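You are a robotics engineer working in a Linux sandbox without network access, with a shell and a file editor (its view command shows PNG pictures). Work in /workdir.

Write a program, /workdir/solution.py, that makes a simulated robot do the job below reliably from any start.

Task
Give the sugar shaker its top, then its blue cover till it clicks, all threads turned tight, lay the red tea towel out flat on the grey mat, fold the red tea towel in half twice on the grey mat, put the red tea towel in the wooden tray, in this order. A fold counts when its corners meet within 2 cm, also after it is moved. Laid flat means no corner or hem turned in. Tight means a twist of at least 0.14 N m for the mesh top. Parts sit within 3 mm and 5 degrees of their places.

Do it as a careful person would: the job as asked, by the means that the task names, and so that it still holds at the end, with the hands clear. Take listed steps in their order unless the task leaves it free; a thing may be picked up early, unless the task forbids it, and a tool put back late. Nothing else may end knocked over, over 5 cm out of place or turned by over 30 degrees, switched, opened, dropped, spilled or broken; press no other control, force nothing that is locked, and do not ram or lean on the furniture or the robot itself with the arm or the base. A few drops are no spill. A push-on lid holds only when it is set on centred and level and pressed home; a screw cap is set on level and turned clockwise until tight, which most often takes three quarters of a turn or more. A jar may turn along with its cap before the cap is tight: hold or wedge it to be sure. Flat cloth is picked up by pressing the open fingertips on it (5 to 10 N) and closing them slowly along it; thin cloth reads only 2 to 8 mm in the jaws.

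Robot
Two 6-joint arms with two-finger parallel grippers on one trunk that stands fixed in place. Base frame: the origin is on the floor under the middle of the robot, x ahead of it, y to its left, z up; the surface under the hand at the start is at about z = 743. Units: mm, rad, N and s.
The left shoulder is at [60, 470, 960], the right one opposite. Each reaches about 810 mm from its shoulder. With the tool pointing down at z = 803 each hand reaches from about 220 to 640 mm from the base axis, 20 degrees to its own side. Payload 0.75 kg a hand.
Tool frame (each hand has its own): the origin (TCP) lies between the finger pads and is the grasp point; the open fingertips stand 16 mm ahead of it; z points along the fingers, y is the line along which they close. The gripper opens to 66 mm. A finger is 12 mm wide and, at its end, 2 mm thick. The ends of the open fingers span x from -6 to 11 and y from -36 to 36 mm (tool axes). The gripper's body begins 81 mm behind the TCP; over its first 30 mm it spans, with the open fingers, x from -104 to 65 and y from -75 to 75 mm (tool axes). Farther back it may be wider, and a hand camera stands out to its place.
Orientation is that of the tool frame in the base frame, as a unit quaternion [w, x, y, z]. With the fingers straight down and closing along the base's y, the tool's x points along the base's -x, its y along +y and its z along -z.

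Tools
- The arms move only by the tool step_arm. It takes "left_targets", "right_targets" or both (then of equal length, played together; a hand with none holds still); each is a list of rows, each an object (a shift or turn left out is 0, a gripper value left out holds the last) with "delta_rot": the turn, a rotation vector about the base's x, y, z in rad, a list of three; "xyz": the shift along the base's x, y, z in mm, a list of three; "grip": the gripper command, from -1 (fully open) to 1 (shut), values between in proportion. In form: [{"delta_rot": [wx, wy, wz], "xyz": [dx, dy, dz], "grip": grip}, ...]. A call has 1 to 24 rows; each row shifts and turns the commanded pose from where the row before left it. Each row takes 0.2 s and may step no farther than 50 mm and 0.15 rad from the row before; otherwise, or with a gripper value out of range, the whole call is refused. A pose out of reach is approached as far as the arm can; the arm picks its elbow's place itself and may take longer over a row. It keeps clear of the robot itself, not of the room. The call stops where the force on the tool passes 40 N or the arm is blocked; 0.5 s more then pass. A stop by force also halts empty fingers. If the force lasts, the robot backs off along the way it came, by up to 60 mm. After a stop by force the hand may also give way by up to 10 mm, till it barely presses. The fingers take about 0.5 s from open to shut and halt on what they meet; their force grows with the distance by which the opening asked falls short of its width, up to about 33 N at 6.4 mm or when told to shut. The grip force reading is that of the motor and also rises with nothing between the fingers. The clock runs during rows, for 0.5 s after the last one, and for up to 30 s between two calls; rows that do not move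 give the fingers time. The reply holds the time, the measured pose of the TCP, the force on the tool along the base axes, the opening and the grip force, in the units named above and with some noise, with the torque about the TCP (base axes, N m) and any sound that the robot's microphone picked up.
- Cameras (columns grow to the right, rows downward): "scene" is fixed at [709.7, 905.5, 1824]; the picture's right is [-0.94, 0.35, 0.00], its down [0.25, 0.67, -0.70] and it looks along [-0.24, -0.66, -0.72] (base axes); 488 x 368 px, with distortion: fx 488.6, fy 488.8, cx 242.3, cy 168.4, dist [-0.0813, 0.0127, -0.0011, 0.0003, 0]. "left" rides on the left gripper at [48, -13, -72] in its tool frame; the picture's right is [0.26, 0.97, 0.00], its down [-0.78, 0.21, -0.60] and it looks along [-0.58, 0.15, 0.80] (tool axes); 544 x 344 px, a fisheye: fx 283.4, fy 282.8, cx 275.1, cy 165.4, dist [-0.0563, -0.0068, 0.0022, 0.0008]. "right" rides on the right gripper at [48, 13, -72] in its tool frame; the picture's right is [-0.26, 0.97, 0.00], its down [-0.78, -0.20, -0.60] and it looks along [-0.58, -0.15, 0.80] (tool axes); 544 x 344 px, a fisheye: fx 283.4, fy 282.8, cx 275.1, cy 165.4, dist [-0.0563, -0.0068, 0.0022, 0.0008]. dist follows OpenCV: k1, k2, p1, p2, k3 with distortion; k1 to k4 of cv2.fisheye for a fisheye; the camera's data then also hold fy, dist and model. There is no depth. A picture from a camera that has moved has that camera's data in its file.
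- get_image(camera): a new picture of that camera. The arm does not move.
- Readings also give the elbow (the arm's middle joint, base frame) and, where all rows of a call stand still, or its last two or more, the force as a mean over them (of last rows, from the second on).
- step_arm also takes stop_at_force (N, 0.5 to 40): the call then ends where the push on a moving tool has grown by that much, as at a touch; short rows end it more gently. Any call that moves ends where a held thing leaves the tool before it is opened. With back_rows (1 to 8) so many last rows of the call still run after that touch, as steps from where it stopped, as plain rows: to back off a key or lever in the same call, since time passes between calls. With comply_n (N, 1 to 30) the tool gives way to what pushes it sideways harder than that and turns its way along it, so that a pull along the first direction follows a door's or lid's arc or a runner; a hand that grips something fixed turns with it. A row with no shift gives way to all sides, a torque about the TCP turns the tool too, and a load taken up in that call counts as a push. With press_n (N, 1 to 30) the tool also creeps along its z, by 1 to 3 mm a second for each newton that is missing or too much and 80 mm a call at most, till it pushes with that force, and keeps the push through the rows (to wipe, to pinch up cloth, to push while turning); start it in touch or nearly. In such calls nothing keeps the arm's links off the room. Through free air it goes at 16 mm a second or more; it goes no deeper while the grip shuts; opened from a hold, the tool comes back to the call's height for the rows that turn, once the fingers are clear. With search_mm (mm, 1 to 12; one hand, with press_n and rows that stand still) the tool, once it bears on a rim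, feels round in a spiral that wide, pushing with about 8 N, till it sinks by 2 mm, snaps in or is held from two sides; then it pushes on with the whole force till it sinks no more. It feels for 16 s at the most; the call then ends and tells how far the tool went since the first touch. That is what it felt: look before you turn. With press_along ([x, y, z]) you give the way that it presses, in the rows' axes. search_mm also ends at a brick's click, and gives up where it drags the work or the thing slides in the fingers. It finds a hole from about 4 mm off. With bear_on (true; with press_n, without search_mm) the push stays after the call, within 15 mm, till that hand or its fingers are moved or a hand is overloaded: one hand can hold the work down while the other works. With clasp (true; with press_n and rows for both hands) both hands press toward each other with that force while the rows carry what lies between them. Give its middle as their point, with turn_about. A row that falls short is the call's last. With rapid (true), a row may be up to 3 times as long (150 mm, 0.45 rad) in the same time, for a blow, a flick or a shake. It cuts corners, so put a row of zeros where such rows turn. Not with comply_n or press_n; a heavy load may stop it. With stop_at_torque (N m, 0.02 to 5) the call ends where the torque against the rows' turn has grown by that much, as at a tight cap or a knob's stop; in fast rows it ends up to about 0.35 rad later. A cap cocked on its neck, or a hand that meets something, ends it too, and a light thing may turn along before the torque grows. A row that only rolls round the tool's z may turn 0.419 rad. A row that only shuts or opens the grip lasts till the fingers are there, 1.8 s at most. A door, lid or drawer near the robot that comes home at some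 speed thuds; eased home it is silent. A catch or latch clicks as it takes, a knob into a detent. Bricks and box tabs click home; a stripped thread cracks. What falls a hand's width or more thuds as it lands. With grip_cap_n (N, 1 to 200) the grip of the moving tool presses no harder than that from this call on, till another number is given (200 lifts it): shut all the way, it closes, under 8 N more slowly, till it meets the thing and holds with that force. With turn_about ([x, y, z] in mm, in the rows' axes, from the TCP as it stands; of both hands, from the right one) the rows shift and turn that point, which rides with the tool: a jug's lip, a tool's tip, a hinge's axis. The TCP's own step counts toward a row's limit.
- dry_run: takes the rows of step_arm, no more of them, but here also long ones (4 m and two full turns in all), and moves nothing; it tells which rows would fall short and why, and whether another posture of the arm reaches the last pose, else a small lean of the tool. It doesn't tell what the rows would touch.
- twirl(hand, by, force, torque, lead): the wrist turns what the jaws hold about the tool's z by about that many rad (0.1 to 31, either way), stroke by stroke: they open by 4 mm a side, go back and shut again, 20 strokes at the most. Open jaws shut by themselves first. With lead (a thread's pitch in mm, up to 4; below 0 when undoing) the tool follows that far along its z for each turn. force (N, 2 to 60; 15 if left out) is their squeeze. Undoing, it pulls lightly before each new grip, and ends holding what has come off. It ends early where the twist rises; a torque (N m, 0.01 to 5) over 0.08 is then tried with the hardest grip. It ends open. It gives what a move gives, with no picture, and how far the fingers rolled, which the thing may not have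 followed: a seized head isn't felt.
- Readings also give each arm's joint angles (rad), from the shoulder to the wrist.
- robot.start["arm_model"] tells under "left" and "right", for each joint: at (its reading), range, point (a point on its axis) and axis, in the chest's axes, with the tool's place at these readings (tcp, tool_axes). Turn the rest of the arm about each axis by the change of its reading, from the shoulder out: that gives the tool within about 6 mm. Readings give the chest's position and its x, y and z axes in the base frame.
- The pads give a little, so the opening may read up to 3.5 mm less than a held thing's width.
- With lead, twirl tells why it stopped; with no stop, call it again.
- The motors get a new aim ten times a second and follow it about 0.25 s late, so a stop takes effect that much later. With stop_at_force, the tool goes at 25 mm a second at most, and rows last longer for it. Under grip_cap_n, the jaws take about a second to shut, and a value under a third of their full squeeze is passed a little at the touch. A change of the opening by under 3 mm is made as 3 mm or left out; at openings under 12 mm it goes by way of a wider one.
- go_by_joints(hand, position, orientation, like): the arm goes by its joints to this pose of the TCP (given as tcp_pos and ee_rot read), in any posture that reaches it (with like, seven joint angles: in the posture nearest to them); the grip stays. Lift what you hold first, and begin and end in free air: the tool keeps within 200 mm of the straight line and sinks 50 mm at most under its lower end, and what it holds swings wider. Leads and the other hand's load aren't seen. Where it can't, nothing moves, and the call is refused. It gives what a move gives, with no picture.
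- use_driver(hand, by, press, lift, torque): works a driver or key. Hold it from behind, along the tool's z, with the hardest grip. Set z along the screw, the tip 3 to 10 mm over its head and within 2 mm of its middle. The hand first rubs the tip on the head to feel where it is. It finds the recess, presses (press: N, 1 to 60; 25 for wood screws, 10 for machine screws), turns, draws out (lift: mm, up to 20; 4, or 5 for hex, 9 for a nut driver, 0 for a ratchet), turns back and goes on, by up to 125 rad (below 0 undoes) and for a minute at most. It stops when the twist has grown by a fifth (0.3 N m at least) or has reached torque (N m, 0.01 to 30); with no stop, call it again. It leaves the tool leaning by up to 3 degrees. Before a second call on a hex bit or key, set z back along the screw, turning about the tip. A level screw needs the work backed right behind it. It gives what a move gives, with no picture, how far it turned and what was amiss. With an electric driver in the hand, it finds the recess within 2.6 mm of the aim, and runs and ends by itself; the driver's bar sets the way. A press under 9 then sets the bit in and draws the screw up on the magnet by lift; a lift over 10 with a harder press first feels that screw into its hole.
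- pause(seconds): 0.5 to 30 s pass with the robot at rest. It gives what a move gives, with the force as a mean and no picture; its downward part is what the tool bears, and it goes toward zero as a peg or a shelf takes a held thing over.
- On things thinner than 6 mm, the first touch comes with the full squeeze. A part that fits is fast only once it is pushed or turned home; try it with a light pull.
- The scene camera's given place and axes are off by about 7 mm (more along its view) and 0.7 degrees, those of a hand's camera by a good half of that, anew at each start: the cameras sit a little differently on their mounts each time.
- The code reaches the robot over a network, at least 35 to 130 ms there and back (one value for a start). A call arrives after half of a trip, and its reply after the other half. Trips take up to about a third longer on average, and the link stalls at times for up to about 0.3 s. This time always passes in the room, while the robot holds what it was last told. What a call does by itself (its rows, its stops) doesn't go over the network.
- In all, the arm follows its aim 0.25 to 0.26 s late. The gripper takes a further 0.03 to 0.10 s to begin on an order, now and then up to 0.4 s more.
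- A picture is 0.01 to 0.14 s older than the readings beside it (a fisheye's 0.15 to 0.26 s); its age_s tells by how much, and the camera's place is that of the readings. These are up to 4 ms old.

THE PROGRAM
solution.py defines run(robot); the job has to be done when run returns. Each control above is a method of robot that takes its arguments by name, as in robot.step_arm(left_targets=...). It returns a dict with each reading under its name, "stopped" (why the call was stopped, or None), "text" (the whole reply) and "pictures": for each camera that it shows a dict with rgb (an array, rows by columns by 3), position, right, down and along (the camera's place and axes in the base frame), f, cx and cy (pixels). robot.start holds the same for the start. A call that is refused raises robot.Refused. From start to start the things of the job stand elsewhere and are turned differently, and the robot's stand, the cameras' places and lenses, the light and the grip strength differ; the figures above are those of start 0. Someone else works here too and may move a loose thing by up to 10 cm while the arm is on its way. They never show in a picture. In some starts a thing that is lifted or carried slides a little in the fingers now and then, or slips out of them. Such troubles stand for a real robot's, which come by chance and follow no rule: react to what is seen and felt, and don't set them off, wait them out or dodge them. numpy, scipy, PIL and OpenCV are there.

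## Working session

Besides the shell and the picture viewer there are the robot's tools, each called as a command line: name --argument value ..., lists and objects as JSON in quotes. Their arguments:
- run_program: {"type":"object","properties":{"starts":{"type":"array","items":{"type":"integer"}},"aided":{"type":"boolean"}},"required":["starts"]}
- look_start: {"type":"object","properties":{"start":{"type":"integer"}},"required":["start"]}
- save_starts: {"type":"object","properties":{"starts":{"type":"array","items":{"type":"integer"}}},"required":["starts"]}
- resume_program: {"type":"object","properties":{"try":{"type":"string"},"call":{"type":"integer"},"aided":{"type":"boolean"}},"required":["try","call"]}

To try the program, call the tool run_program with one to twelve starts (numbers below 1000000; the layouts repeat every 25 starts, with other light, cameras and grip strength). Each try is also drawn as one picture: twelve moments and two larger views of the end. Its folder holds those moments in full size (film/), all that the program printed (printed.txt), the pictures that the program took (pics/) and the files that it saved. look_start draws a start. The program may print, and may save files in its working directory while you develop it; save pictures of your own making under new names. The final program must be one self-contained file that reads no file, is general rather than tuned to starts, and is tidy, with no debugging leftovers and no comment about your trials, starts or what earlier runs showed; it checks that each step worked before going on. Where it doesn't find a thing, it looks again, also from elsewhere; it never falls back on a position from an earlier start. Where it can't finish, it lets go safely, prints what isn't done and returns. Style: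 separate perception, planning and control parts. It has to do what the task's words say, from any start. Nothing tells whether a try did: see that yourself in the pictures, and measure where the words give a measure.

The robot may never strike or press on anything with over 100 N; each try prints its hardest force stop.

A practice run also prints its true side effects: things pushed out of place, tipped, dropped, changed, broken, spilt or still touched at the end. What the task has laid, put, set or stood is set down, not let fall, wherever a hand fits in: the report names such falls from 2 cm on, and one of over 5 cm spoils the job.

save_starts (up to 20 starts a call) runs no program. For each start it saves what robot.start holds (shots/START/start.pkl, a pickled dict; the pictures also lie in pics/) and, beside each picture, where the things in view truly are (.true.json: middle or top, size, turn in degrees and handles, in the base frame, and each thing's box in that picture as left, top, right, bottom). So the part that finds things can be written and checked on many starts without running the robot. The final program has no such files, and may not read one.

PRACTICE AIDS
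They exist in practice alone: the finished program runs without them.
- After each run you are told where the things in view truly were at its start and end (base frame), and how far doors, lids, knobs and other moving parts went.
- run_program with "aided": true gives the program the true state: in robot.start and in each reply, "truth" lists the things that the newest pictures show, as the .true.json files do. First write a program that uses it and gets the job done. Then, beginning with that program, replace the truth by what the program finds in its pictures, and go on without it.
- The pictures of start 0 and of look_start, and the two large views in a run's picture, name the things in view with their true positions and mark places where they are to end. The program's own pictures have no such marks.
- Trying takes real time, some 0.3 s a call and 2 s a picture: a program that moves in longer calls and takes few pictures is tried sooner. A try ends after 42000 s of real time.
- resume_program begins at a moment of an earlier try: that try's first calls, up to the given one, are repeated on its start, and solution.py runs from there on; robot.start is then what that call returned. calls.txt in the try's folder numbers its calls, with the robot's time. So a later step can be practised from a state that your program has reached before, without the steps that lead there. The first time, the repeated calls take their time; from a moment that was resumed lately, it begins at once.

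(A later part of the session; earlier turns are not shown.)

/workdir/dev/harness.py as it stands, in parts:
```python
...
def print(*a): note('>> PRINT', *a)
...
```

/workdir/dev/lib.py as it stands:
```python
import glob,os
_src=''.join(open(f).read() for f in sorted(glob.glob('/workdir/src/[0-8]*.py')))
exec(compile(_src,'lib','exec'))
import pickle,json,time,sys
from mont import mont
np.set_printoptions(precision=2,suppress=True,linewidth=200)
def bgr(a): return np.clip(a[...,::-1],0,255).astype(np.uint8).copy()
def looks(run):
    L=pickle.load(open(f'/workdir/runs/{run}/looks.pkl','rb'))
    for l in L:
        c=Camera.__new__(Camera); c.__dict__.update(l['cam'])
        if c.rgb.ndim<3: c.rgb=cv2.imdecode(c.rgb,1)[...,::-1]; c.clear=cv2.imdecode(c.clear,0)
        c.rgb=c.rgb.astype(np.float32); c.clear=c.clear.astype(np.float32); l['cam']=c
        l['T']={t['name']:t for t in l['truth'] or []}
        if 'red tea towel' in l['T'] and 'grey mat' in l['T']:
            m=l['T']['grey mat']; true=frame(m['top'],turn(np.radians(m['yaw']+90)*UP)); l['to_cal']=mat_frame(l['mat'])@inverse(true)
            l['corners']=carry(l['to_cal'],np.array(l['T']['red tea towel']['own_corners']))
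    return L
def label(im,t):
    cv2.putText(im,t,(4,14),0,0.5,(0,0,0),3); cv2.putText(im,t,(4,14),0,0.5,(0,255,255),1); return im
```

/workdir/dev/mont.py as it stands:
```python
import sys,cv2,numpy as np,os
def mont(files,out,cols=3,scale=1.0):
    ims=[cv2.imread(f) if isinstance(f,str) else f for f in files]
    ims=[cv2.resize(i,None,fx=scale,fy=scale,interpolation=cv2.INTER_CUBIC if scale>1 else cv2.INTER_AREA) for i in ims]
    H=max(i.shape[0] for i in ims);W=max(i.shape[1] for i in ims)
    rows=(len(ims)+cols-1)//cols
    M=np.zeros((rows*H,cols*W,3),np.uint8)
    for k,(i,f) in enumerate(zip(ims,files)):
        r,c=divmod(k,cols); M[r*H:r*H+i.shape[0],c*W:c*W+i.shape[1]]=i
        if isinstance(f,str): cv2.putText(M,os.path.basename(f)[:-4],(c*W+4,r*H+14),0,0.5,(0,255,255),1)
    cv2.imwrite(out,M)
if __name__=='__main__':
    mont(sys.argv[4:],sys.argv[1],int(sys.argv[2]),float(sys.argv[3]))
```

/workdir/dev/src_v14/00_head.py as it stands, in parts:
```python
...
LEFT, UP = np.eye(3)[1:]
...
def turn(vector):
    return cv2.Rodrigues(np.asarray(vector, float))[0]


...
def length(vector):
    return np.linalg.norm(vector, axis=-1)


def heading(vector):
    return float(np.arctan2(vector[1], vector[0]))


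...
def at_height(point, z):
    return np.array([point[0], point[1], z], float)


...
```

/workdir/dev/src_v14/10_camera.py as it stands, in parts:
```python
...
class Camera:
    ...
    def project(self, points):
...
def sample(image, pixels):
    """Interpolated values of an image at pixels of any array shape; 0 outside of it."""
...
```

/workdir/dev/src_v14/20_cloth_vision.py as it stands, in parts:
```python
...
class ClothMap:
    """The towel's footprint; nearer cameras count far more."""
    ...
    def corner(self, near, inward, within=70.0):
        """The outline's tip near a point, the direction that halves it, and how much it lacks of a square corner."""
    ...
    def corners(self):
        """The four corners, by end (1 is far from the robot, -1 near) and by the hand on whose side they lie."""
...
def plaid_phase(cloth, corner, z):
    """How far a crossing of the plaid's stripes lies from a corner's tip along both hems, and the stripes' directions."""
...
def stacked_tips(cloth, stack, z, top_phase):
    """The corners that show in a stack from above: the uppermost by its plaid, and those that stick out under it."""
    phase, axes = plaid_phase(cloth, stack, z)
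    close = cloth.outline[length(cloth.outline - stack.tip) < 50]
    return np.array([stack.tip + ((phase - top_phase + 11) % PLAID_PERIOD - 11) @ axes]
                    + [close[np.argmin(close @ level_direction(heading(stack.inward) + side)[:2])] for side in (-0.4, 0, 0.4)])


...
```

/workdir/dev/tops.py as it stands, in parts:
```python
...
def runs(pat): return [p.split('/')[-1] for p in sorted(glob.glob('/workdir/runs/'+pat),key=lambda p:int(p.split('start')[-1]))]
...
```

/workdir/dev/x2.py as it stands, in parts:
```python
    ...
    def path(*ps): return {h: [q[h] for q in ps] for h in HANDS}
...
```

```bash
cd /workdir/dev && cat foldstat.py pk.py mkpk.py; python3 foldstat.py 085; python3 foldstat.py 084; ls ../runs | sed 's/_.*//' | uniq -c | tail -20
```

```text
import re,glob,sys,numpy as np
rows=[]
for r in sys.argv[1:]:
  for f in sorted(glob.glob(f'/workdir/runs/{r}_*/log.txt')):
    cur=None;last=None
    for l in open(f):
        if '>>' not in l: continue
        m=re.search(r'TRUE (\[\[.*?\]\])',l); c=np.array(eval(m.group(1))) if m else None
        if 'SURVEY miss' in l: last=c
        if 'FLAT' in l:
            m0=last.mean(0); order=[int(np.argmax((last-m0)[:,:2]@d)) for d in ([-1,-1],[1,-1],[1,1],[-1,1])]
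            cur=[order,f.split('/')[3][:3]+'_'+f.split('start')[1].split('/')[0]]; rows.append(cur)
        elif cur is not None:
            o=cur[0]
            if 'STRIP' in l: cur.append('R'+str((c[o[0]]-c[o[1]])[:2].tolist()).replace(' ','')+' L'+str((c[o[3]]-c[o[2]])[:2].tolist()).replace(' ',''))
            elif 'SURVEY  ' in l: cur.append('| '+' '.join(str((c[k]-c[o[3]])[:2].tolist()).replace(' ','') for k in o[:3])+' s'+l.split('spread ')[1].strip())
            elif 'GAP' in l: cur.append('g'+re.search(r'GAP (\d+)',l).group(1))
            elif 'Setback' in l: cur.append('X '+l.split('Setback: ')[1].strip()[-14:]); cur=None
            elif 'DONE' in l: cur.append('DONE')
for r in sorted(rows,key=lambda r:(r[0],r[1])): print(''.join(map(str,r[0])),*r[1:])
# all packet inspections of runs
from lib import *
from tops import runs
def packets(pats):
    for run in sum([runs(p) for p in pats],[]):
        if not os.path.exists(f'/workdir/runs/{run}/looks.pkl'): continue
        L=looks(run); ph=None; flat=None; pin=None; n=0
        for i,l in enumerate(L):
            if l['tag']=='pin_end' and any(k['tag']=='take_upper_flap' for k in L[:i]):
                flat=ClothMap([k['cam'] for k in L[:i] if k['tag']=='survey'][-4:]); ph=plaid_phase(flat,flat.corners()[-1,'right'],745)[0]; pin=l['cam']; n=0
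            if l['tag']=='inspect_packet' and L[i-1]['tag']=='survey' and flat is not None:
                yield dict(run=run,i=i,close=l['cam'],far=[L[i-2]['cam'],L[i-1]['cam']],flat=flat,phase=ph,pin=pin,tray=n>0,corners=l.get('corners'),T=l['T'])
                n+=1
def stored():
    P=pickle.load(open('/workdir/dev/packets.pkl','rb'))
    for p in P:
        cams=[]
        for d in p['cams']:
            c=Camera.__new__(Camera); c.__dict__.update(d); c.rgb=c.rgb.astype(np.float32); c.clear=c.clear.astype(np.float32); cams.append(c)
        c=p['corners']
        yield dict(p,cams=cams,tips=[Corner(*t) for t in p['tips']],true=None if c is None else length(c[:,None]-c).max())
from pk import *
out=[]
def slim(c):
    d=copy.copy(c).__dict__.copy(); d['rgb']=c.rgb.astype(np.uint8); d['clear']=c.clear.astype(np.uint8); return d
f='/workdir/dev/packets.pkl'
if os.path.exists(f): out=pickle.load(open(f,'rb'))
have={p['run'] for p in out}
for pat in sys.argv[1:]:
  for run in runs(pat):
    if run in have: continue
    try:
      for p in packets([run]):
        try: cl=ClothMap(p['far']); cs=list(cl.corners().values())
        except Failure: continue
        d=np.array([-1,1.]) if p['tray'] else np.array([1,1.])
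        cs.sort(key=lambda c:c.tip@d)
        fl=p['flat']; fc=fl.corners()
        out.append(dict(run=run,i=p['i'],cams=[slim(c) for c in p['far']+[p['close']]],tray=p['tray'],phase=p['phase'],corners=p['corners'],tips=[tuple(c) for c in cs],top=p['T'].get('red tea towel',{}).get('top_z')))
    except Exception as e: print(run,e)
pickle.dump(out,open(f,'wb')); print(len(out))
0123 085_225 R[-4,-2] L[-6,-1] | [8,-3] [2,-5] [5,1] s9.9 g11 | [7,-3] [0,-7] [0,1] s9.7 g8 DONE
0123 085_226 R[-4,-3] L[-1,-4] | [-3,4] [-6,-7] [1,4] s13.7 g5 X t is turned in
0123 085_228 R[-3,0] L[-2,-1] | [1,-1] [-1,-15] [2,0] s15.3 g8 X t is turned in
0123 085_228 R[-3,-1] L[-4,0] | [6,1] [3,-3] [3,0] s9.3 g4
0123 085_229 R[-4,2] L[-3,3] | [7,-4] [6,-6] [2,-3] s11.4 g13 | [3,0] [1,1] [3,-1] s10.4 g4 DONE
0123 085_232 R[-5,-3] L[0,0] | [-7,-47] [-11,-64] [-1,2] s67.0 g7 X t is turned in
0123 085_234 R[-2,-4] L[-2,-4] | [10,0] [8,-6] [1,4] s12.4 g4 | [9,-3] [2,-2] [-3,0] s13.0 g10 DONE
1032 085_227 R[-3,0] L[-2,-1] | [6,2] [-8,13] [4,1] s17.9 g20 X rs do not meet
1032 085_230 R[-10,3] L[-2,1] | [8,-5] [-1,7] [2,-1] s15.3 g19 X rs do not meet
1032 085_231 R[-4,4] L[-3,-1] | [1,-4] [-6,6] [4,1] s13.0 g15 | [9,-8] [-2,-13] [0,0] s14.1 g12 DONE
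1032 085_233 R[-3,1] L[-3,1] | [5,-3] [-4,8] [3,0] s14.4 g19 X rs do not meet
1032 085_235 R[-3,1] L[-2,2] | [4,3] [-1,5] [2,-1] s6.8 g10 | [-4,0] [-5,-3] [1,-1] s6.3 g2 DONE
1032 085_263 R[-2,-1] L[12,17] | [4,0] [-3,5] [-13,-16] s24.6 g12 | [5,-7] [3,-11] [15,-16] s22.0 g8 DONE
3210 085_226 R[-6,-4] L[-2,-3] | [6,1] [4,4] [2,3] s7.3 g10 | [1,4] [0,3] [-2,2] s5.7 g4 DONE
3210 085_227 R[-5,-1] L[-1,-2] | [5,6] [2,10] [1,3] s10.6 g10 | [-7,3] [-9,2] [-3,1] s9.7 g3 DONE
3210 085_230 R[-5,1] L[-1,2] | [6,5] [0,11] [1,-2] s13.2 g10 | [-4,2] [-10,-1] [1,0] s11.2 g8 DONE
3210 085_233 R[-6,-1] L[-1,0] | [0,7] [-8,15] [1,1] s17.0 g15 | [-6,-5] [-12,-8] [-1,1] s14.7 g17 X rs do not meet
0123 084_214 R[-7,-2] L[-2,-2] | [8,-6] [10,-9] [0,3] s15.7 g20 X rs do not meet
0123 084_216 R[-8,-5] L[-1,-6] | [4,9] [5,5] [1,6] s10.6 g4 X t is turned in
0123 084_217 R[-3,1] L[-2,0] | [3,3] [1,4] [3,0] s6.2 g6 | [-5,1] [-7,2] [0,0] s8.3 g4 DONE
0123 084_219 R[-4,1] L[-4,1] | [3,-3] [4,-16] [3,-1] s16.6 g14 X t is turned in
0123 084_220 R[-3,4] L[-2,4] | [2,-2] [-1,-2] [1,-3] s7.5 g6 | [5,-5] [0,-5] [3,-1] s11.4 g6 DONE
0123 084_221 R[-3,-2] L[-2,0] | [7,1] [3,2] [2,0] s8.7 g5 | [5,-3] [-2,-2] [0,0] s7.7 g8 DONE
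0123 084_223 R[-3,-1] L[-4,-2] | [10,4] [8,3] [4,1] s11.9 g3 | [2,3] [0,4] [-1,0] s6.2 g2 DONE
0123 084_224 R[-3,-3] L[-1,3] | [5,0] [2,-2] [1,-3] s13.9 g8 | [0,-1] [1,-2] [1,-2] s12.0 g4 X ithin the tray
1032 084_215 R[-1,2] L[-3,1] | [5,-13] [-1,1] [3,-2] s15.5 g15 X t is turned in
1032 084_218 R[-2,-1] L[-1,-1] | [5,-1] [-3,8] [2,2] s13.0 g17 X rs do not meet
1032 084_222 R[-2,-3] L[4,15] | [3,-6] [-1,6] [0,-2] s12.8 g15 | [4,-1] [-6,-4] [2,-1] s10.9 g9 DONE
2301 084_219 R[-4,-1] L[-1,1]
3210 084_215 R[-6,0] L[-3,-1] | [5,-4] [0,4] [2,2] s9.6 g10
3210 084_218 R[-2,2] L[-1,4] | [3,7] [-15,17] [2,-5] s27.8 g23 X rs do not meet
     12 065
     12 066
      1 067
      1 068
     12 069
     12 070
      1 072
      1 073
      1 074
      1 075
     12 076
      1 077
      1 078
      1 079
      1 080
      1 081
      1 082
      1 083
     12 084
     12 085
```

```bash
cd /workdir/dev && cat lib.py | head -60 && cat > pingap.py <<'EOF'
from lib import *
from tops import runs
for run in sum([runs(p) for p in sys.argv[1:]],[]):
    if not os.path.exists(f'/workdir/runs/{run}/looks.pkl'): continue
    L=looks(run)
    for i,l in enumerate(L):
        if l['tag']=='pin_end' and any(k['tag']=='take_upper_flap' for k in L[:i]):
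            sv=[k for k in L[:i] if k['tag']=='survey'][-4:]
            flat=ClothMap([k['cam'] for k in sv]); fc=flat.corners()
            ph=plaid_phase(flat,fc[1,'left'],745)[0]
            c=l.get('corners')
            if c is None: continue
            c0=sv[-1]['corners']; m0=c0.mean(0); o=[int(np.argmax((c0-m0)[:,:2]@d)) for d in ([-1,-1],[1,-1],[1,1],[-1,1])]
            cl=ClothMap([l['cam']]); 
            try: k=cl.corner(c[o[2]],np.array([-1,-1.,0]))
            except Failure: print(run,'no'); continue
            free=stacked_tips(cl,k,748,ph)
            print(run,i,'true',(c[o[3]]-c[o[2]])[:2].round(),'meas',(k.tip-free[0]).round(),'gap',length(free[:,None]-free).max().round(), 'top err',(free[0]-c[o[2]][:2]).round())
EOF
timeout 550 python3 pingap.py '085*' '084*' '076*'
```

```text
import glob,os
_src=''.join(open(f).read() for f in sorted(glob.glob('/workdir/src/[0-8]*.py')))
exec(compile(_src,'lib','exec'))
import pickle,json,time,sys
from mont import mont
np.set_printoptions(precision=2,suppress=True,linewidth=200)
def bgr(a): return np.clip(a[...,::-1],0,255).astype(np.uint8).copy()
def looks(run):
    L=pickle.load(open(f'/workdir/runs/{run}/looks.pkl','rb'))
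    for l in L:
        c=Camera.__new__(Camera); c.__dict__.update(l['cam'])
        if c.rgb.ndim<3: c.rgb=cv2.imdecode(c.rgb,1)[...,::-1]; c.clear=cv2.imdecode(c.clear,0)
        c.rgb=c.rgb.astype(np.float32); c.clear=c.clear.astype(np.float32); l['cam']=c
        l['T']={t['name']:t for t in l['truth'] or []}
        if 'red tea towel' in l['T'] and 'grey mat' in l['T']:
            m=l['T']['grey mat']; true=frame(m['top'],turn(np.radians(m['yaw']+90)*UP)); l['to_cal']=mat_frame(l['mat'])@inverse(true)
            l['corners']=carry(l['to_cal'],np.array(l['T']['red tea towel']['own_corners']))
    return L
def label(im,t):
    cv2.putText(im,t,(4,14),0,0.5,(0,0,0),3); cv2.putText(im,t,(4,14),0,0.5,(0,255,255),1); return im
085_start225 51 true [-5. -1.] meas [-1. -1.] gap 2.0 top err [-0.  0.]
085_start226 33 true [-1. -4.] meas [ 2. -2.] gap 5.0 top err [-2.  1.]
085_start226 74 true [-2. -3.] meas [ 2. -1.] gap 3.0 top err [-0.  0.]
085_start227 34 true [-3. -1.] meas [ 1. -1.] gap 2.0 top err [-4.  0.]
085_start227 72 true [-2. -2.] meas [ 1. -3.] gap 5.0 top err [-2.  2.]
085_start228 36 true [-2. -1.] meas [ 1. -1.] gap 4.0 top err [-2. -1.]
085_start228 98 true [-3.  0.] meas [-0.  1.] gap 2.0 top err [-2. -3.]
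085_start229 62 true [-3.  3.] meas [-1.  0.] gap 8.0 top err [-2. -0.]
085_start230 26 true [-2.  1.] meas [ 1. -0.] gap 4.0 top err [-2. -0.]
085_start230 70 true [0. 2.] meas [0. 0.] gap 5.0 top err [-1.  0.]
085_start231 45 true [-4. -1.] meas [ 2. -0.] gap 5.0 top err [-4. -1.]
085_start232 74 true [0. 0.] meas [ 3. -2.] gap 6.0 top err [-3.  1.]
085_start233 52 true [-3.  1.] meas [1. 1.] gap 4.0 top err [-4. -2.]
085_start233 94 true [0. 0.] meas [-1. -1.] gap 2.0 top err [-0. -0.]
085_start234 30 true [-2. -4.] meas [ 2. -2.] gap 4.0 top err [-2.  1.]
085_start235 30 true [-2.  2.] meas [ 1. -1.] gap 6.0 top err [-2. -0.]
085_start263 34 true [12. 18.] meas [-1. -0.] gap 4.0 top err [12. 17.]
084_start214 28 true [-2. -2.] meas [-1. -0.] gap 4.0 top err [ 0. -1.]
084_start215 35 true [-3.  1.] meas [-0. -2.] gap 8.0 top err [-1.  0.]
084_start215 72 true [-3. -2.] meas [ 1. -0.] gap 2.0 top err [-0.  0.]
084_start216 26 true [-1. -6.] meas [ 2. -3.] gap 4.0 top err [-3.  1.]
084_start217 30 true [-3. -0.] meas [ 1. -2.] gap 3.0 top err [-2. -0.]
084_start218 32 true [-1. -1.] meas [ 3. -3.] gap 6.0 top err [-3.  0.]
084_start218 70 true [-2.  4.] meas [2. 3.] gap 9.0 top err [-3. -0.]
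084_start219 34 true [-4.  1.] meas [ 0. -1.] gap 8.0 top err [-3.  0.]
084_start219 75 true [-2.  1.] meas [ 1. -1.] gap 5.0 top err [ 0. -0.]
084_start220 61 true [-2.  4.] meas [-2.  1.] gap 8.0 top err [0. 0.]
084_start221 38 true [-3.  1.] meas [-2. -0.] gap 6.0 top err [-0. -1.]
084_start222 52 true [ 4. 14.] meas [2. 2.] gap 3.0 top err [ 0. 11.]
084_start223 46 true [-4. -1.] meas [ 0. -2.] gap 6.0 top err [-1. -0.]
084_start224 34 true [-2.  4.] meas [0. 2.] gap 16.0 top err [-2. -2.]
076_start202 102 true [-4.  2.] meas [-1.  0.] gap 8.0 top err [-3. -1.]
076_start202 150 true [-3. -3.] meas [-1.  0.] gap 2.0 top err [-1. -0.]
076_start202 183 true [-3.  2.] meas [1. 3.] gap 5.0 top err [-5. -3.]
076_start203 75 true [-2.  2.] meas [-0. -0.] gap 8.0 top err [-1. -1.]
076_start203 167 true [-2.  2.] meas [-0. -1.] gap 8.0 top err [0. 0.]
076_start204 144 true [-1. -1.] meas [-2. -1.] gap 8.0 top err [-1. -0.]
076_start204 194 true [-3.  0.] meas [ 1. -1.] gap 3.0 top err [-2.  1.]
076_start206 91 true [ 1. -2.] meas [ 1. -4.] gap 12.0 top err [-0.  0.]
076_start208 70 true [-1. -0.] meas [-2. -0.] gap 4.0 top err [-0. -2.]
076_start208 109 true [2. 3.] meas [-3.  2.] gap 11.0 top err [6. 0.]
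076_start209 83 true [-2. -2.] meas [ 1. -2.] gap 6.0 top err [-2. -1.]
076_start209 163 true [-3. -5.] meas [-0. -1.] gap 5.0 top err [-1. -2.]
076_start209 217 true [-3. -4.] meas [-0. -1.] gap 4.0 top err [-2. -0.]
076_start210 67 true [-3.  3.] meas [0. 0.] gap 4.0 top err [-3.  0.]
076_start210 139 true [-1.  3.] meas [-3.  2.] gap 6.0 top err [ 3. -2.]
076_start211 95 true [-1. -3.] meas [ 1. -1.] gap 2.0 top err [-3. -2.]
076_start211 138 true [-4.  1.] meas [-1. -1.] gap 4.0 top err [-0. -1.]
076_start212 93 true [-2.  1.] meas [ 2. -1.] gap 6.0 top err [-2. -0.]
076_start213 86 true [-2.  2.] meas [-1. -2.] gap 3.0 top err [-0.  2.]
```

```bash
cd /workdir/dev && cat > v60.py <<'EOF'
from lib import *
ims=[]
for a in sys.argv[1:]:
    run,i=a.split(':'); L=looks(run); i=int(i)
    sv=[k for k in L[:i] if k['tag']=='survey'][-4:]
    c0=sv[-1]['corners']; m0=c0.mean(0); o=[int(np.argmax((c0-m0)[:,:2]@d)) for d in ([-1,-1],[1,-1],[1,1],[-1,1])]
    for l in (sv[0],L[i]):
        c=l['corners']; cam=l['cam']
        p=cam.project(c[o[2]][None])[0].astype(int)
        im=cv2.getRectSubPix(bgr(cam.rgb),(120,120),tuple(map(float,p))); im=cv2.resize(im,None,fx=4,fy=4,interpolation=cv2.INTER_CUBIC)
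        for k in (o[2],o[3]):
            q=((cam.project(c[k][None])[0]-p+60)*4).astype(int); cv2.circle(im,tuple(map(int,q)),3,(0,255,0) if k==o[2] else (255,0,0),-1)
        ims.append(label(im,a))
cv2.imwrite('/workdir/view/a.png',np.vstack([np.hstack(ims[0::2]),np.hstack(ims[1::2])]))
EOF
rm -f ../view/a.png; python3 v60.py 085_start263:34 084_start222:52 085_start235:30; grep '>>' ../runs/085_start263/log.txt | cut -c1-260 | tail -22
```

```text
[82 129s] >> < flaps {'left': 0.03, 'right': 0.48}
[86 135s] >> < flaps {'left': 0.02, 'right': 0.41}
[99 152s] >> < pinch True aim [array([511,  69, 745])] lean [0.1] l:w1.8 tip[506  53 747] c3@27 r:w1.0 tip[ 329 -223  761] c0@22
[107 169s] >> < lay_by_hem 1
[115 178s] >> SURVEY miss 29 dent 21 [5, 1, 4, 1] [[239.0, 269.0], [396.0, 414.0]] TRUE [[612, -294, 744], [343, -292, 744], [345, 121, 744], [574, 84, 750]] [269, 414, 232, 381] top 762.0 open 0.95 spread 494.3
[129 214s] >> < draw_over_edges 
[136 220s] >> SURVEY miss 11 dent 9 [5, 2, 2, 1] [[279.0, 267.0], [398.0, 414.0]] TRUE [[607, -311, 744], [339, -300, 744], [343, 114, 744], [621, 91, 744]] [268, 415, 279, 403] top 756.0 open 0.97 spread 501.1
[142 231s] >> < stretch_diagonal 
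[149 237s] >> SURVEY miss 3 dent 1 [4, 2, 2, 2] [[279.0, 282.0], [411.0, 412.0]] TRUE [[615, -304, 744], [331, -300, 744], [345, 111, 744], [626, 108, 744]] [284, 412, 281, 413] top 751.0 open 1.0 spread 504.2
[149 237s] >> < smooth_towel FLAT
[149 237s] >> SURVEY miss 3 dent 1 [4, 2, 2, 2] [[279.0, 282.0], [411.0, 412.0]] TRUE [[615, -304, 744], [331, -300, 744], [345, 111, 744], [626, 108, 744]] [284, 412, 281, 413] top 751.0 open 1.0 spread 504.2
[158 255s] >> < pinch True aim [array([486,  95, 745]), array([ 472, -289,  745])] lean [0.0, 0.5] l:w2.6 tip[494  89 746] c3@119 r:w2.6 tip[ 479 -287  748] c0@121
[162 264s] >> < fold_lengthwise STRIP TRUE [[496, -340, 745], [494, -341, 744], [496, 74, 746], [484, 57, 746]] [2, 416, 21, 398] top 766.0 open 0.49 spread 416.0
[172 277s] >> < pin_end [470.  59. 752.]TRUE [[495, -340, 745], [494, -341, 744], [499, 72, 746], [487, 55, 745]] [2, 414, 21, 396] top 766.0 open 0.5 spread 414.0
[189 308s] >> SURVEY  [3, 1, 4, 4] [[145.0, 151.0], [211.0, 209.0]] TRUE [[497, 82, 747], [504, 77, 750], [500, 77, 746], [487, 61, 745]] [9, 6, 21, 23] top 759.0 open 0.26 spread 24.6
[191 313s] >> < stacked_tips GAP 12 true 24.6
[199 325s] >> < find_tray [ 457. -534.] -2 true [ 459.1 -533.7] -1
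[207 342s] >> < shovel_corner w3.4 TRUE [[495, 77, 748], [501, 73, 751], [499, 74, 746], [486, 58, 745]] [8, 5, 21, 21] top 768.0 open 0.24 spread 22.0
[217 362s] >> < find_tray [ 457. -534.] -2 true [ 459.1 -534.7] -1
[221 367s] >> SURVEY  [0, 5, 3, 7] [[208.0, 216.0], [134.0, 141.0]] TRUE [[368, -471, 753], [370, -467, 753], [365, -460, 749], [380, -476, 747]] [4, 9, 22, 14] top 769.0 open 0.26 spread 22.0
[223 369s] >> < stacked_tips GAP 8 true 22.0
[223 369s] >> < check_tray DONE
```

View /workdir/view/a.png

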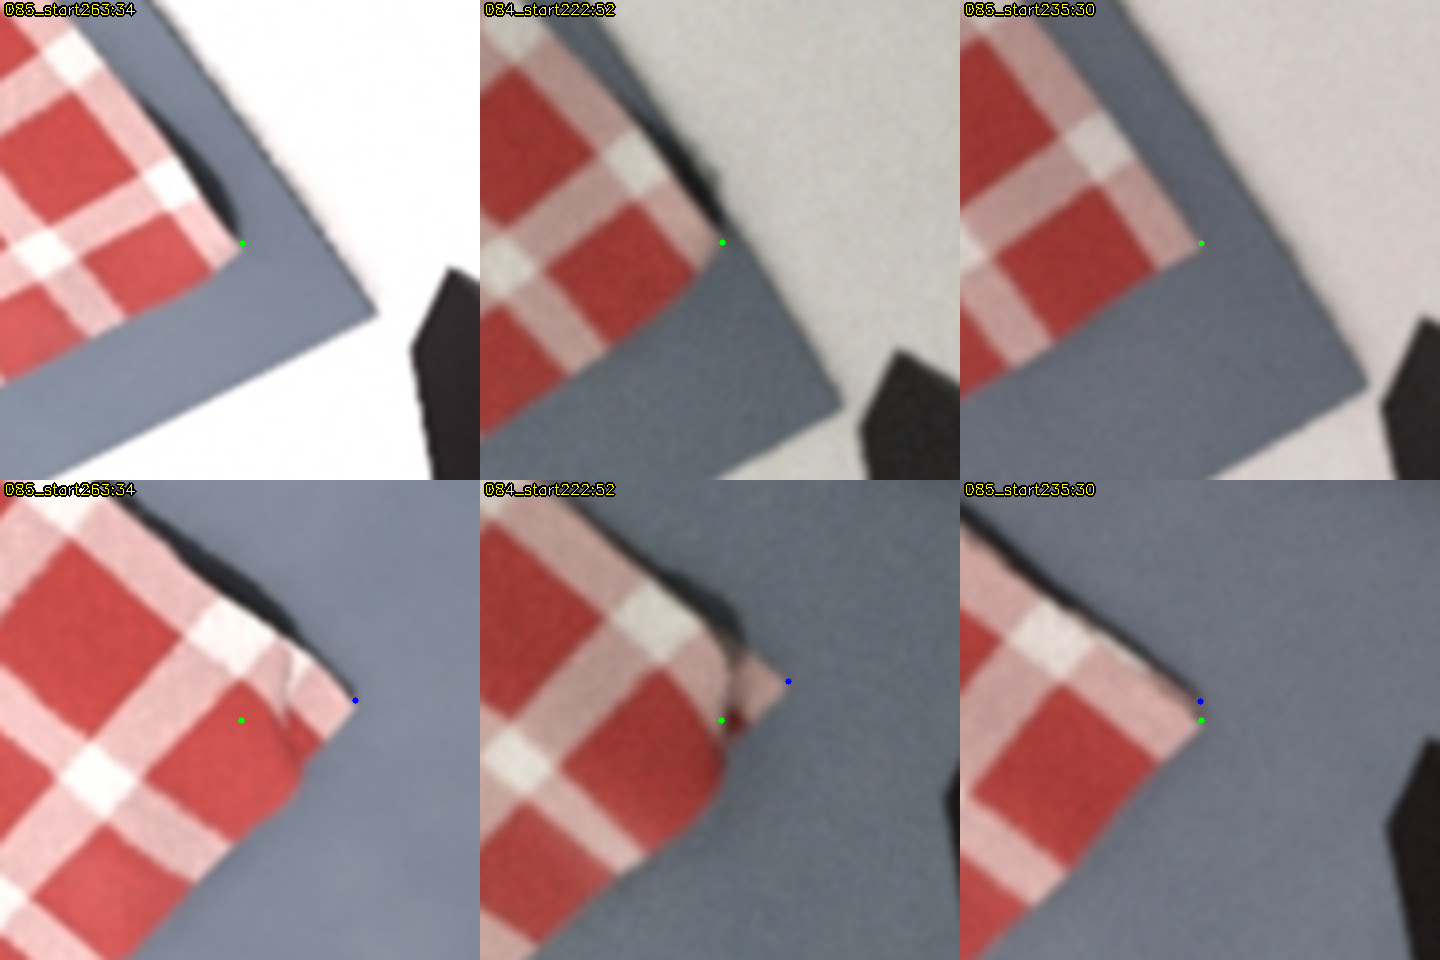

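```bash
cd /workdir/dev && cat v52.py; timeout 500 python3 mkpk.py '085*'
```

```text
from pk import *
ims=[];rows=[]
for p in stored():
    if p['run'][:3]<sys.argv[2] or p['tray']!=int(sys.argv[1]): continue
    tips=np.array([t.tip for t in p['tips']]); z=743+2*p['tray']
    hems=tips[1:3]-tips[3]; hems=hems[np.argsort(length(hems))]
    axes=np.pad(unit(hems),((0,0),(0,1)))
    dp=np.mgrid[0:125:1.5,0:125:1.5].transpose(1,2,0); pts=at_height(tips[3],z)+dp@axes
    H=relief(p['cams'],pts)
    cl=ClothMap([p['cams'][2]],z+7); st=cl.corner(p['tips'][3].tip,p['tips'][3].inward); f=stacked_tips(cl,st,z+9,p['phase']); g=length(f[:,None]-f).max()
    base=np.percentile(H[4:74,4:80],25)
    Z=lambda a,b:H[4:int(a/1.5),4:int(b/1.5)]-base
    rows.append((Z(105,75).max(),f"{p['run'][-4:]} true {p['true'] or 0:.0f} g{g:.0f} base {base:.1f} near {Z(25,25).max():.1f} hem {Z(105,30).max():.1f} all {Z(105,75).max():.1f} mean {Z(105,75).mean():.1f} thru {Z(90,75).max(1).min():.1f} len {length(hems).round()}"))
    im=bgr(sample(p['cams'][2].rgb,p['cams'][2].project(pts+5*UP))*1.15)
    hm=cv2.applyColorMap(np.clip(H*10,0,255).astype(np.uint8),cv2.COLORMAP_JET)
    ims.append(label(cv2.resize(np.hstack([im,hm]),None,fx=1.3,fy=1.3),f"{p['run'][-4:]} {p['true'] and round(p['true'])}"))
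for r in sorted(rows): print(r[1])
mont(ims,'/workdir/view/a.png',7,1.0)
159
```

```bash
cd /workdir/dev && rm -f ../view/a.png; timeout 550 python3 v52.py 0 076
```

```text
t235 true 7 g10 base 5.4 near 0.8 hem 1.6 all 1.6 mean 0.4 thru 0.6 len [142. 208.]
t263 true 25 g12 base 7.5 near 1.0 hem 1.9 all 1.9 mean 0.7 thru 0.9 len [145. 211.]
t231 true 13 g16 base 6.9 near 0.5 hem 1.0 all 2.1 mean 0.3 thru 0.5 len [138. 205.]
t218 true 13 g17 base 5.3 near 1.0 hem 1.0 all 2.2 mean 0.7 thru 1.0 len [143. 209.]
t210 true 19 g20 base 5.6 near 1.1 hem 2.3 all 2.3 mean 0.9 thru 0.9 len [135. 205.]
t213 true 12 g14 base 6.6 near 2.3 hem 2.3 all 2.3 mean 1.2 thru 1.4 len [139. 213.]
t227 true 11 g10 base 3.2 near 2.4 hem 2.6 all 2.8 mean 0.8 thru 1.3 len [136. 204.]
t206 true 12 g14 base 7.6 near 1.9 hem 2.2 all 2.9 mean 0.9 thru 0.5 len [143. 210.]
t227 true 18 g20 base 4.9 near 1.4 hem 3.0 all 3.0 mean 0.7 thru 0.8 len [141. 202.]
t226 true 7 g5 base 7.6 near 1.3 hem 3.0 all 3.0 mean 0.5 thru 0.5 len [143. 204.]
t233 true 17 g15 base 5.5 near 1.8 hem 3.2 all 3.2 mean 0.6 thru 0.5 len [137. 203.]
t223 true 12 g3 base 6.6 near 1.4 hem 2.1 all 3.2 mean 0.8 thru 0.6 len [142. 207.]
t202 true 6 g2 base 5.3 near 2.2 hem 3.7 all 3.7 mean 0.8 thru 0.7 len [142. 198.]
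t210 true 9 g5 base 6.0 near 0.8 hem 1.9 all 3.7 mean 0.9 thru 0.6 len [142. 204.]
t215 true 10 g11 base 6.3 near 3.4 hem 3.4 all 3.9 mean 1.6 thru 1.7 len [139. 208.]
t234 true 12 g5 base 6.6 near 0.5 hem 1.1 all 3.9 mean 0.4 thru 0.4 len [146. 205.]
t230 true 15 g19 base 5.2 near 0.4 hem 1.8 all 4.0 mean 0.3 thru 0.3 len [136. 204.]
t230 true 13 g10 base 4.5 near 1.3 hem 2.8 all 4.3 mean 0.7 thru 0.7 len [137. 203.]
t221 true 9 g5 base 7.6 near 1.2 hem 4.5 all 4.5 mean 1.8 thru 1.7 len [143. 208.]
t209 true 19 g20 base 7.3 near 4.6 hem 4.6 all 4.6 mean 0.8 thru 1.0 len [145. 211.]
t209 true 19 g15 base 7.1 near 4.8 hem 4.8 all 4.8 mean 1.4 thru 1.7 len [144. 214.]
t217 true 6 g6 base 5.5 near 1.2 hem 2.9 all 5.3 mean 1.8 thru 1.4 len [143. 208.]
t208 true 12 g8 base 6.1 near 4.2 hem 5.5 all 5.5 mean 1.4 thru 1.1 len [142. 211.]
t218 true 28 g23 base 6.1 near 0.6 hem 5.6 all 5.6 mean 1.4 thru 1.0 len [135. 202.]
t222 true 13 g15 base 7.0 near 1.3 hem 1.9 all 5.6 mean 0.4 thru 1.0 len [137. 205.]
t225 true 10 g10 base 7.6 near 0.6 hem 5.2 all 5.9 mean 2.3 thru 1.7 len [143. 207.]
t212 true 14 g2 base 4.6 near 2.6 hem 2.8 all 6.1 mean 2.0 thru 1.8 len [147. 205.]
t224 true 14 g8 base 6.4 near 5.9 hem 5.9 all 7.2 mean 1.7 thru 0.1 len [147. 208.]
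t202 true 17 g21 base 4.5 near 1.5 hem 2.4 all 7.8 mean 1.6 thru 1.0 len [133. 208.]
t233 true 14 g18 base 6.6 near 0.8 hem 1.6 all 8.0 mean 0.8 thru 1.0 len [136. 209.]
t220 true 8 g6 base 7.6 near 2.4 hem 2.6 all 8.1 mean 2.2 thru 1.2 len [144. 209.]
t229 true 11 g11 base 6.4 near 1.6 hem 4.2 all 9.4 mean 3.6 thru 3.5 len [145. 206.]
t215 true 16 g15 base 7.8 near 0.5 hem 1.5 all 10.9 mean 1.9 thru 2.2 len [135. 205.]
t216 true 11 g4 base 6.2 near 1.2 hem 1.8 all 10.9 mean 3.1 thru 1.2 len [139. 207.]
t203 true 8 g5 base 6.7 near 3.3 hem 6.8 all 11.4 mean 2.6 thru 1.7 len [137. 199.]
t228 true 9 g4 base 7.2 near 1.3 hem 2.2 all 12.1 mean 3.9 thru 3.5 len [148. 205.]
t211 true 14 g13 base 6.3 near 8.7 hem 12.1 all 12.1 mean 3.1 thru 3.3 len [133. 211.]
t214 true 16 g17 base 6.0 near 0.7 hem 2.7 all 13.7 mean 4.1 thru 3.1 len [143. 202.]
t209 true 6 g6 base 7.6 near 0.6 hem 1.2 all 13.8 mean 3.6 thru 1.8 len [142. 202.]
t202 true 123 g28 base 4.5 near -0.0 hem 11.9 all 13.8 mean 2.7 thru 2.3 len [139. 199.]
t203 true 22 g7 base 6.3 near 1.0 hem 9.9 all 14.2 mean 6.6 thru 9.7 len [140. 196.]
t211 true 41 g6 base 8.6 near 12.7 hem 15.2 all 15.2 mean 7.3 thru 12.1 len [148. 191.]
t228 true 15 g6 base 6.4 near 1.8 hem 3.1 all 16.5 mean 6.5 thru 8.7 len [142. 195.]
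t219 true 17 g13 base 7.6 near 0.6 hem 2.9 all 16.5 mean 5.7 thru 6.3 len [143. 194.]
t204 true 14 g15 base 5.6 near 7.3 hem 8.5 all 18.2 mean 8.4 thru 9.2 len [143. 192.]
t226 true 14 g5 base 7.1 near 0.7 hem 16.2 all 18.2 mean 6.6 thru 9.1 len [143. 197.]
t208 true 27 g17 base 7.1 near -0.7 hem 1.8 all 18.8 mean 4.0 thru 7.1 len [137. 210.]
t232 true 67 g10 base 6.9 near 16.2 hem 19.9 all 19.9 mean 11.9 thru 15.7 len [147. 184.]
```

View /workdir/view/a.png

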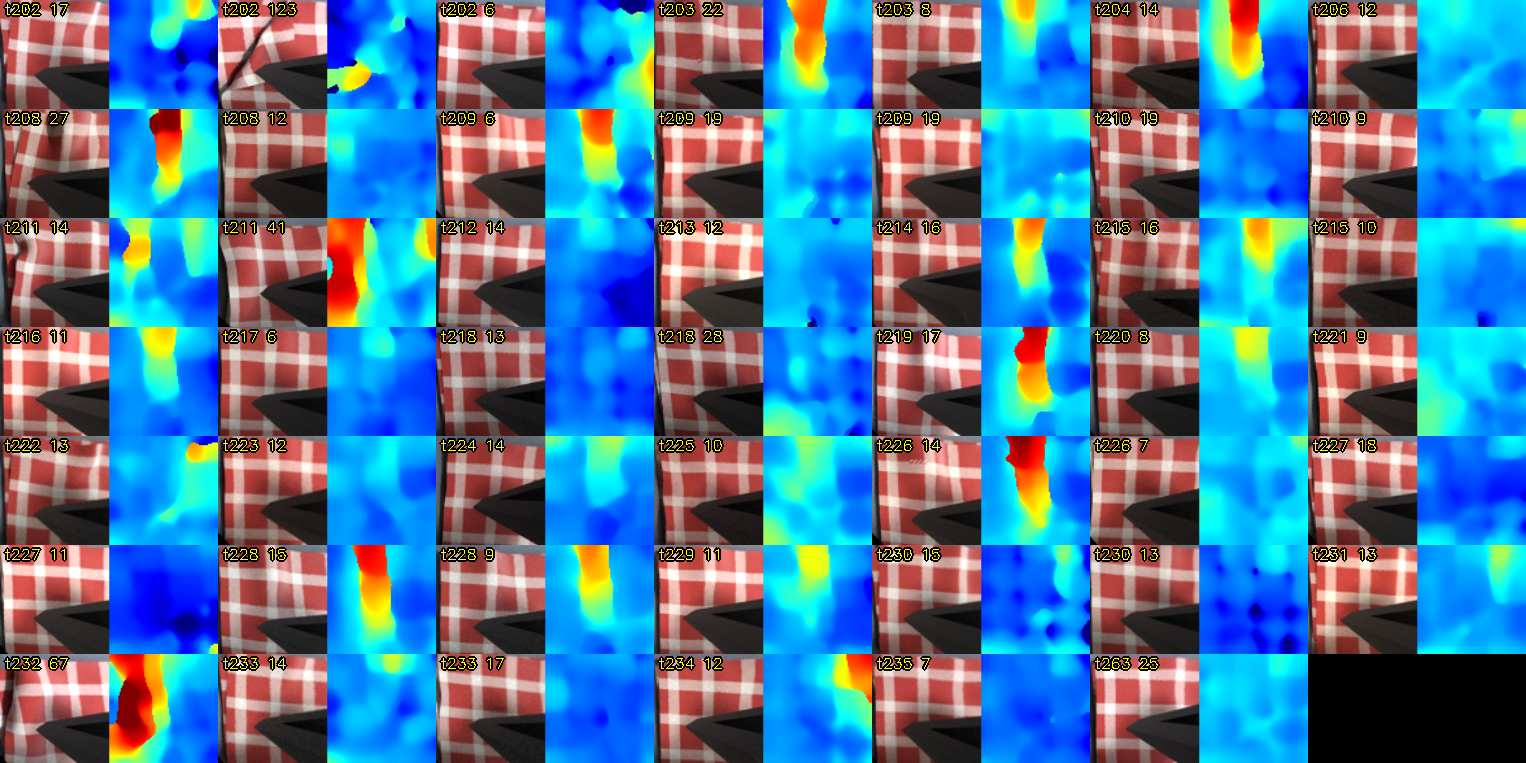

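```bash
cd /workdir/dev && cat > mkpin.py <<'EOF'
from lib import *
from tops import runs
out=[]
for run in sum([runs(p) for p in sys.argv[1:]],[]):
    if not os.path.exists(f'/workdir/runs/{run}/looks.pkl'): continue
    L=looks(run)
    for i,l in enumerate(L):
        if l['tag']=='pin_end' and any(k['tag']=='take_upper_flap' for k in L[:i]):
            sv=[k for k in L[:i] if k['tag']=='survey'][-4:]
            c=l.get('corners')
            if c is None: continue
            c0=sv[-1]['corners']; m0=c0.mean(0); o=[int(np.argmax((c0-m0)[:,:2]@d)) for d in ([-1,-1],[1,-1],[1,1],[-1,1])]
            cl=ClothMap([l['cam']]); 
            try: k=cl.corner(c[o[2]],np.array([-1,-1.,0]))
            except Failure: continue
            axes=turn((heading(k.inward)-np.pi/4)*UP)[:,:2].T
            pts=at_height(k.tip,746)+np.mgrid[-8:52:0.5,-8:52:0.5].transpose(1,2,0)@axes
            out.append(dict(run=run,i=i,im=sample(l['cam'].rgb,l['cam'].project(pts)),true=(c[o[3]]-c[o[2]])[:2].round()))
pickle.dump(out,open('pins.pkl','wb'))
mont([label(cv2.resize(bgr(p['im']),None,fx=1.25,fy=1.25),f"{p['run'][-3:]} {p['true'].astype(int)}") for p in out],'/workdir/view/a.png',10,1.0)
EOF
rm -f ../view/a.png; timeout 550 python3 mkpin.py '085*' '084*' '076*' '069*' '066*'
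```

```text
(no output)
```

View /workdir/view/a.png

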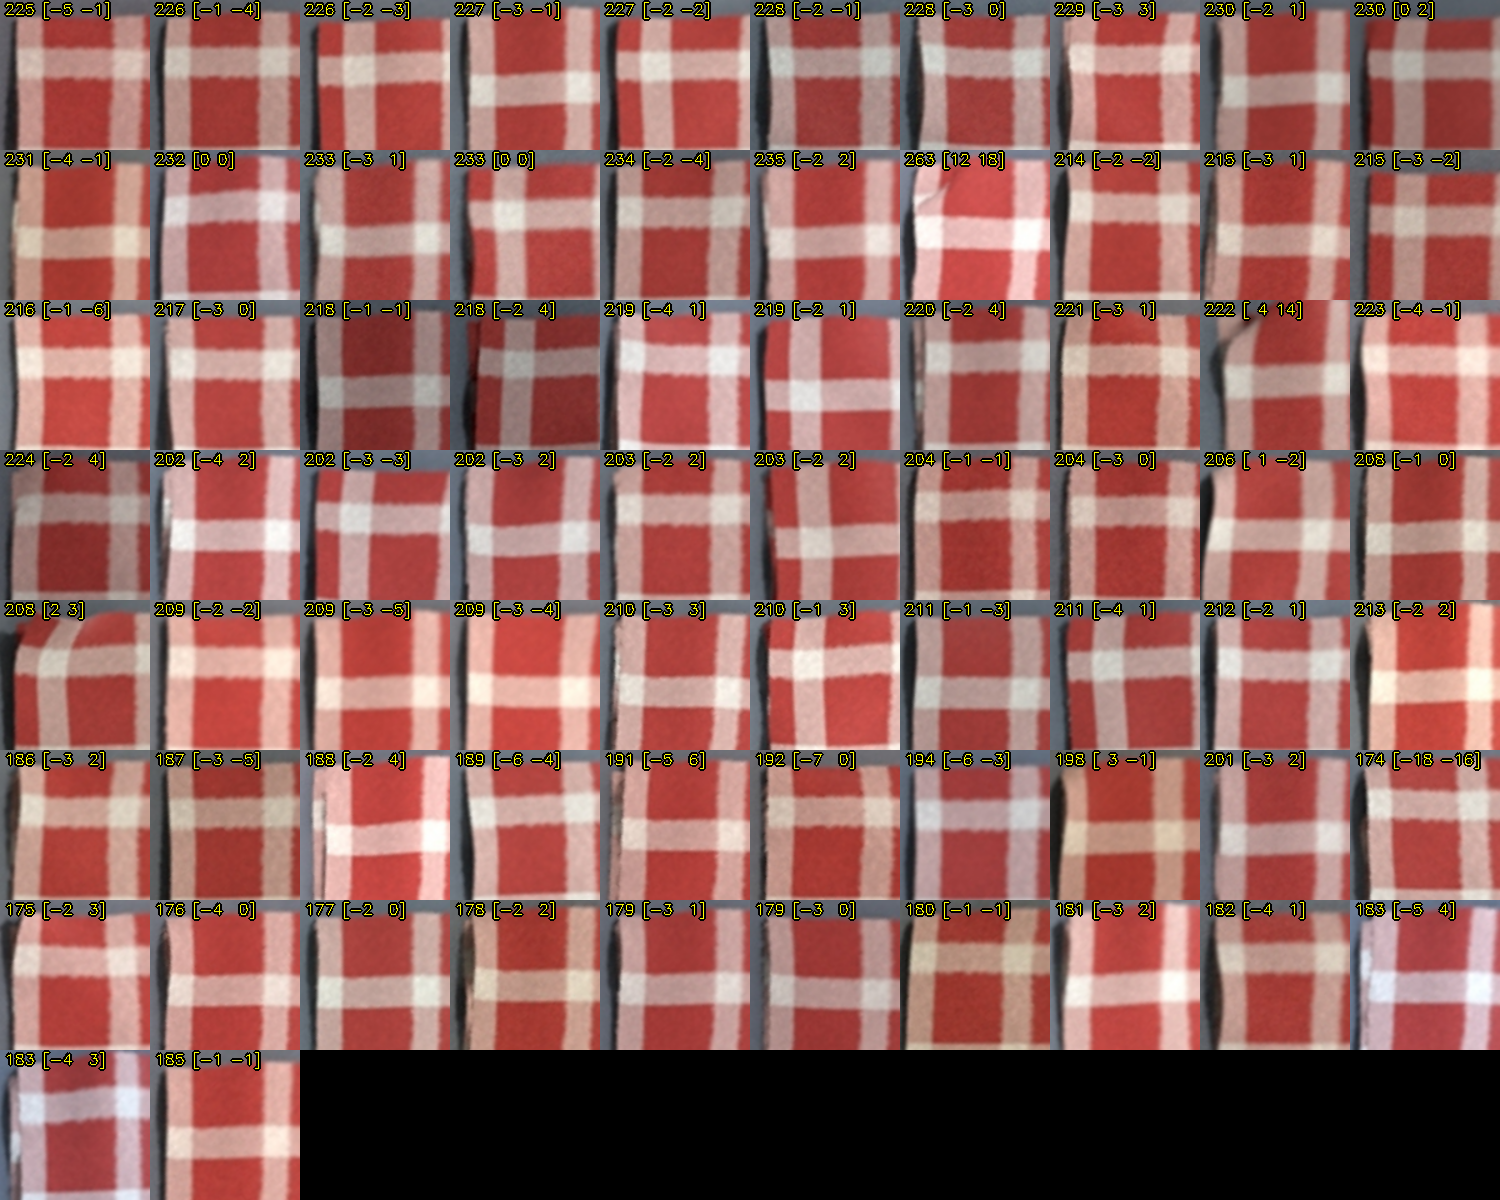

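```bash
cd /workdir/dev && cat > v61.py <<'EOF'
from lib import *
P=pickle.load(open('pins.pkl','rb'))
rows=[];ims=[]
for p in P:
    sh=np.log(p['im'][...,0]+10).astype(np.float32)
    out=[]
    for s in (1.5,2.5):
        m=cv2.Sobel(cv2.GaussianBlur(sh,(0,0),s),-1,1,1)*s*s*100
        k=np.fliplr(np.eye(13,dtype=np.float32))/13
        m=cv2.filter2D(m,-1,k)
        out.append(m[26:66,26:66].max())
        out.append(m[30:66,30:66].max())
    rows.append((out[0],p['run'],p['true'],np.array(out).round(1)))
    ims.append(label(cv2.cvtColor(np.clip(128+m*12,0,255).astype(np.uint8),8),p['run'][-3:]))
for r in sorted(rows,key=lambda r:-r[0])[:16]: print(*r[1:])
mont(ims,'/workdir/view/a.png',12,1.0)
EOF
rm -f ../view/a.png; python3 v61.py
```

```text
084_start222 [ 4. 14.] [14.8  1.4 26.7  3.3]
085_start263 [12. 18.] [6.8 5.6 8.6 7. ]
076_start208 [2. 3.] [5.6 5.1 7.2 6.3]
084_start218 [-2.  4.] [4.6 2.3 6.2 2.9]
076_start204 [-3.  0.] [2.8 2.8 3.7 3.7]
084_start221 [-3.  1.] [2.7 2.7 2.9 2.9]
076_start204 [-1. -1.] [2.5 2.5 3.3 3.3]
085_start228 [-3.  0.] [2.4 2.4 3.6 3.6]
076_start211 [-4.  1.] [2.4 2.4 2.6 2.6]
084_start224 [-2.  4.] [2.4 2.4 2.3 2.3]
085_start232 [0. 0.] [2.3 2.3 3.4 3.4]
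066_start180 [-1. -1.] [2.3 2.3 3.  3. ]
069_start187 [-3. -5.] [2.3 2.3 3.1 3.1]
066_start183 [-4.  3.] [2.3 2.3 3.7 3.7]
069_start188 [-2.  4.] [2.3 1.7 2.7 1.8]
085_start233 [0. 0.] [2.3 1.4 3.9 1.7]
```

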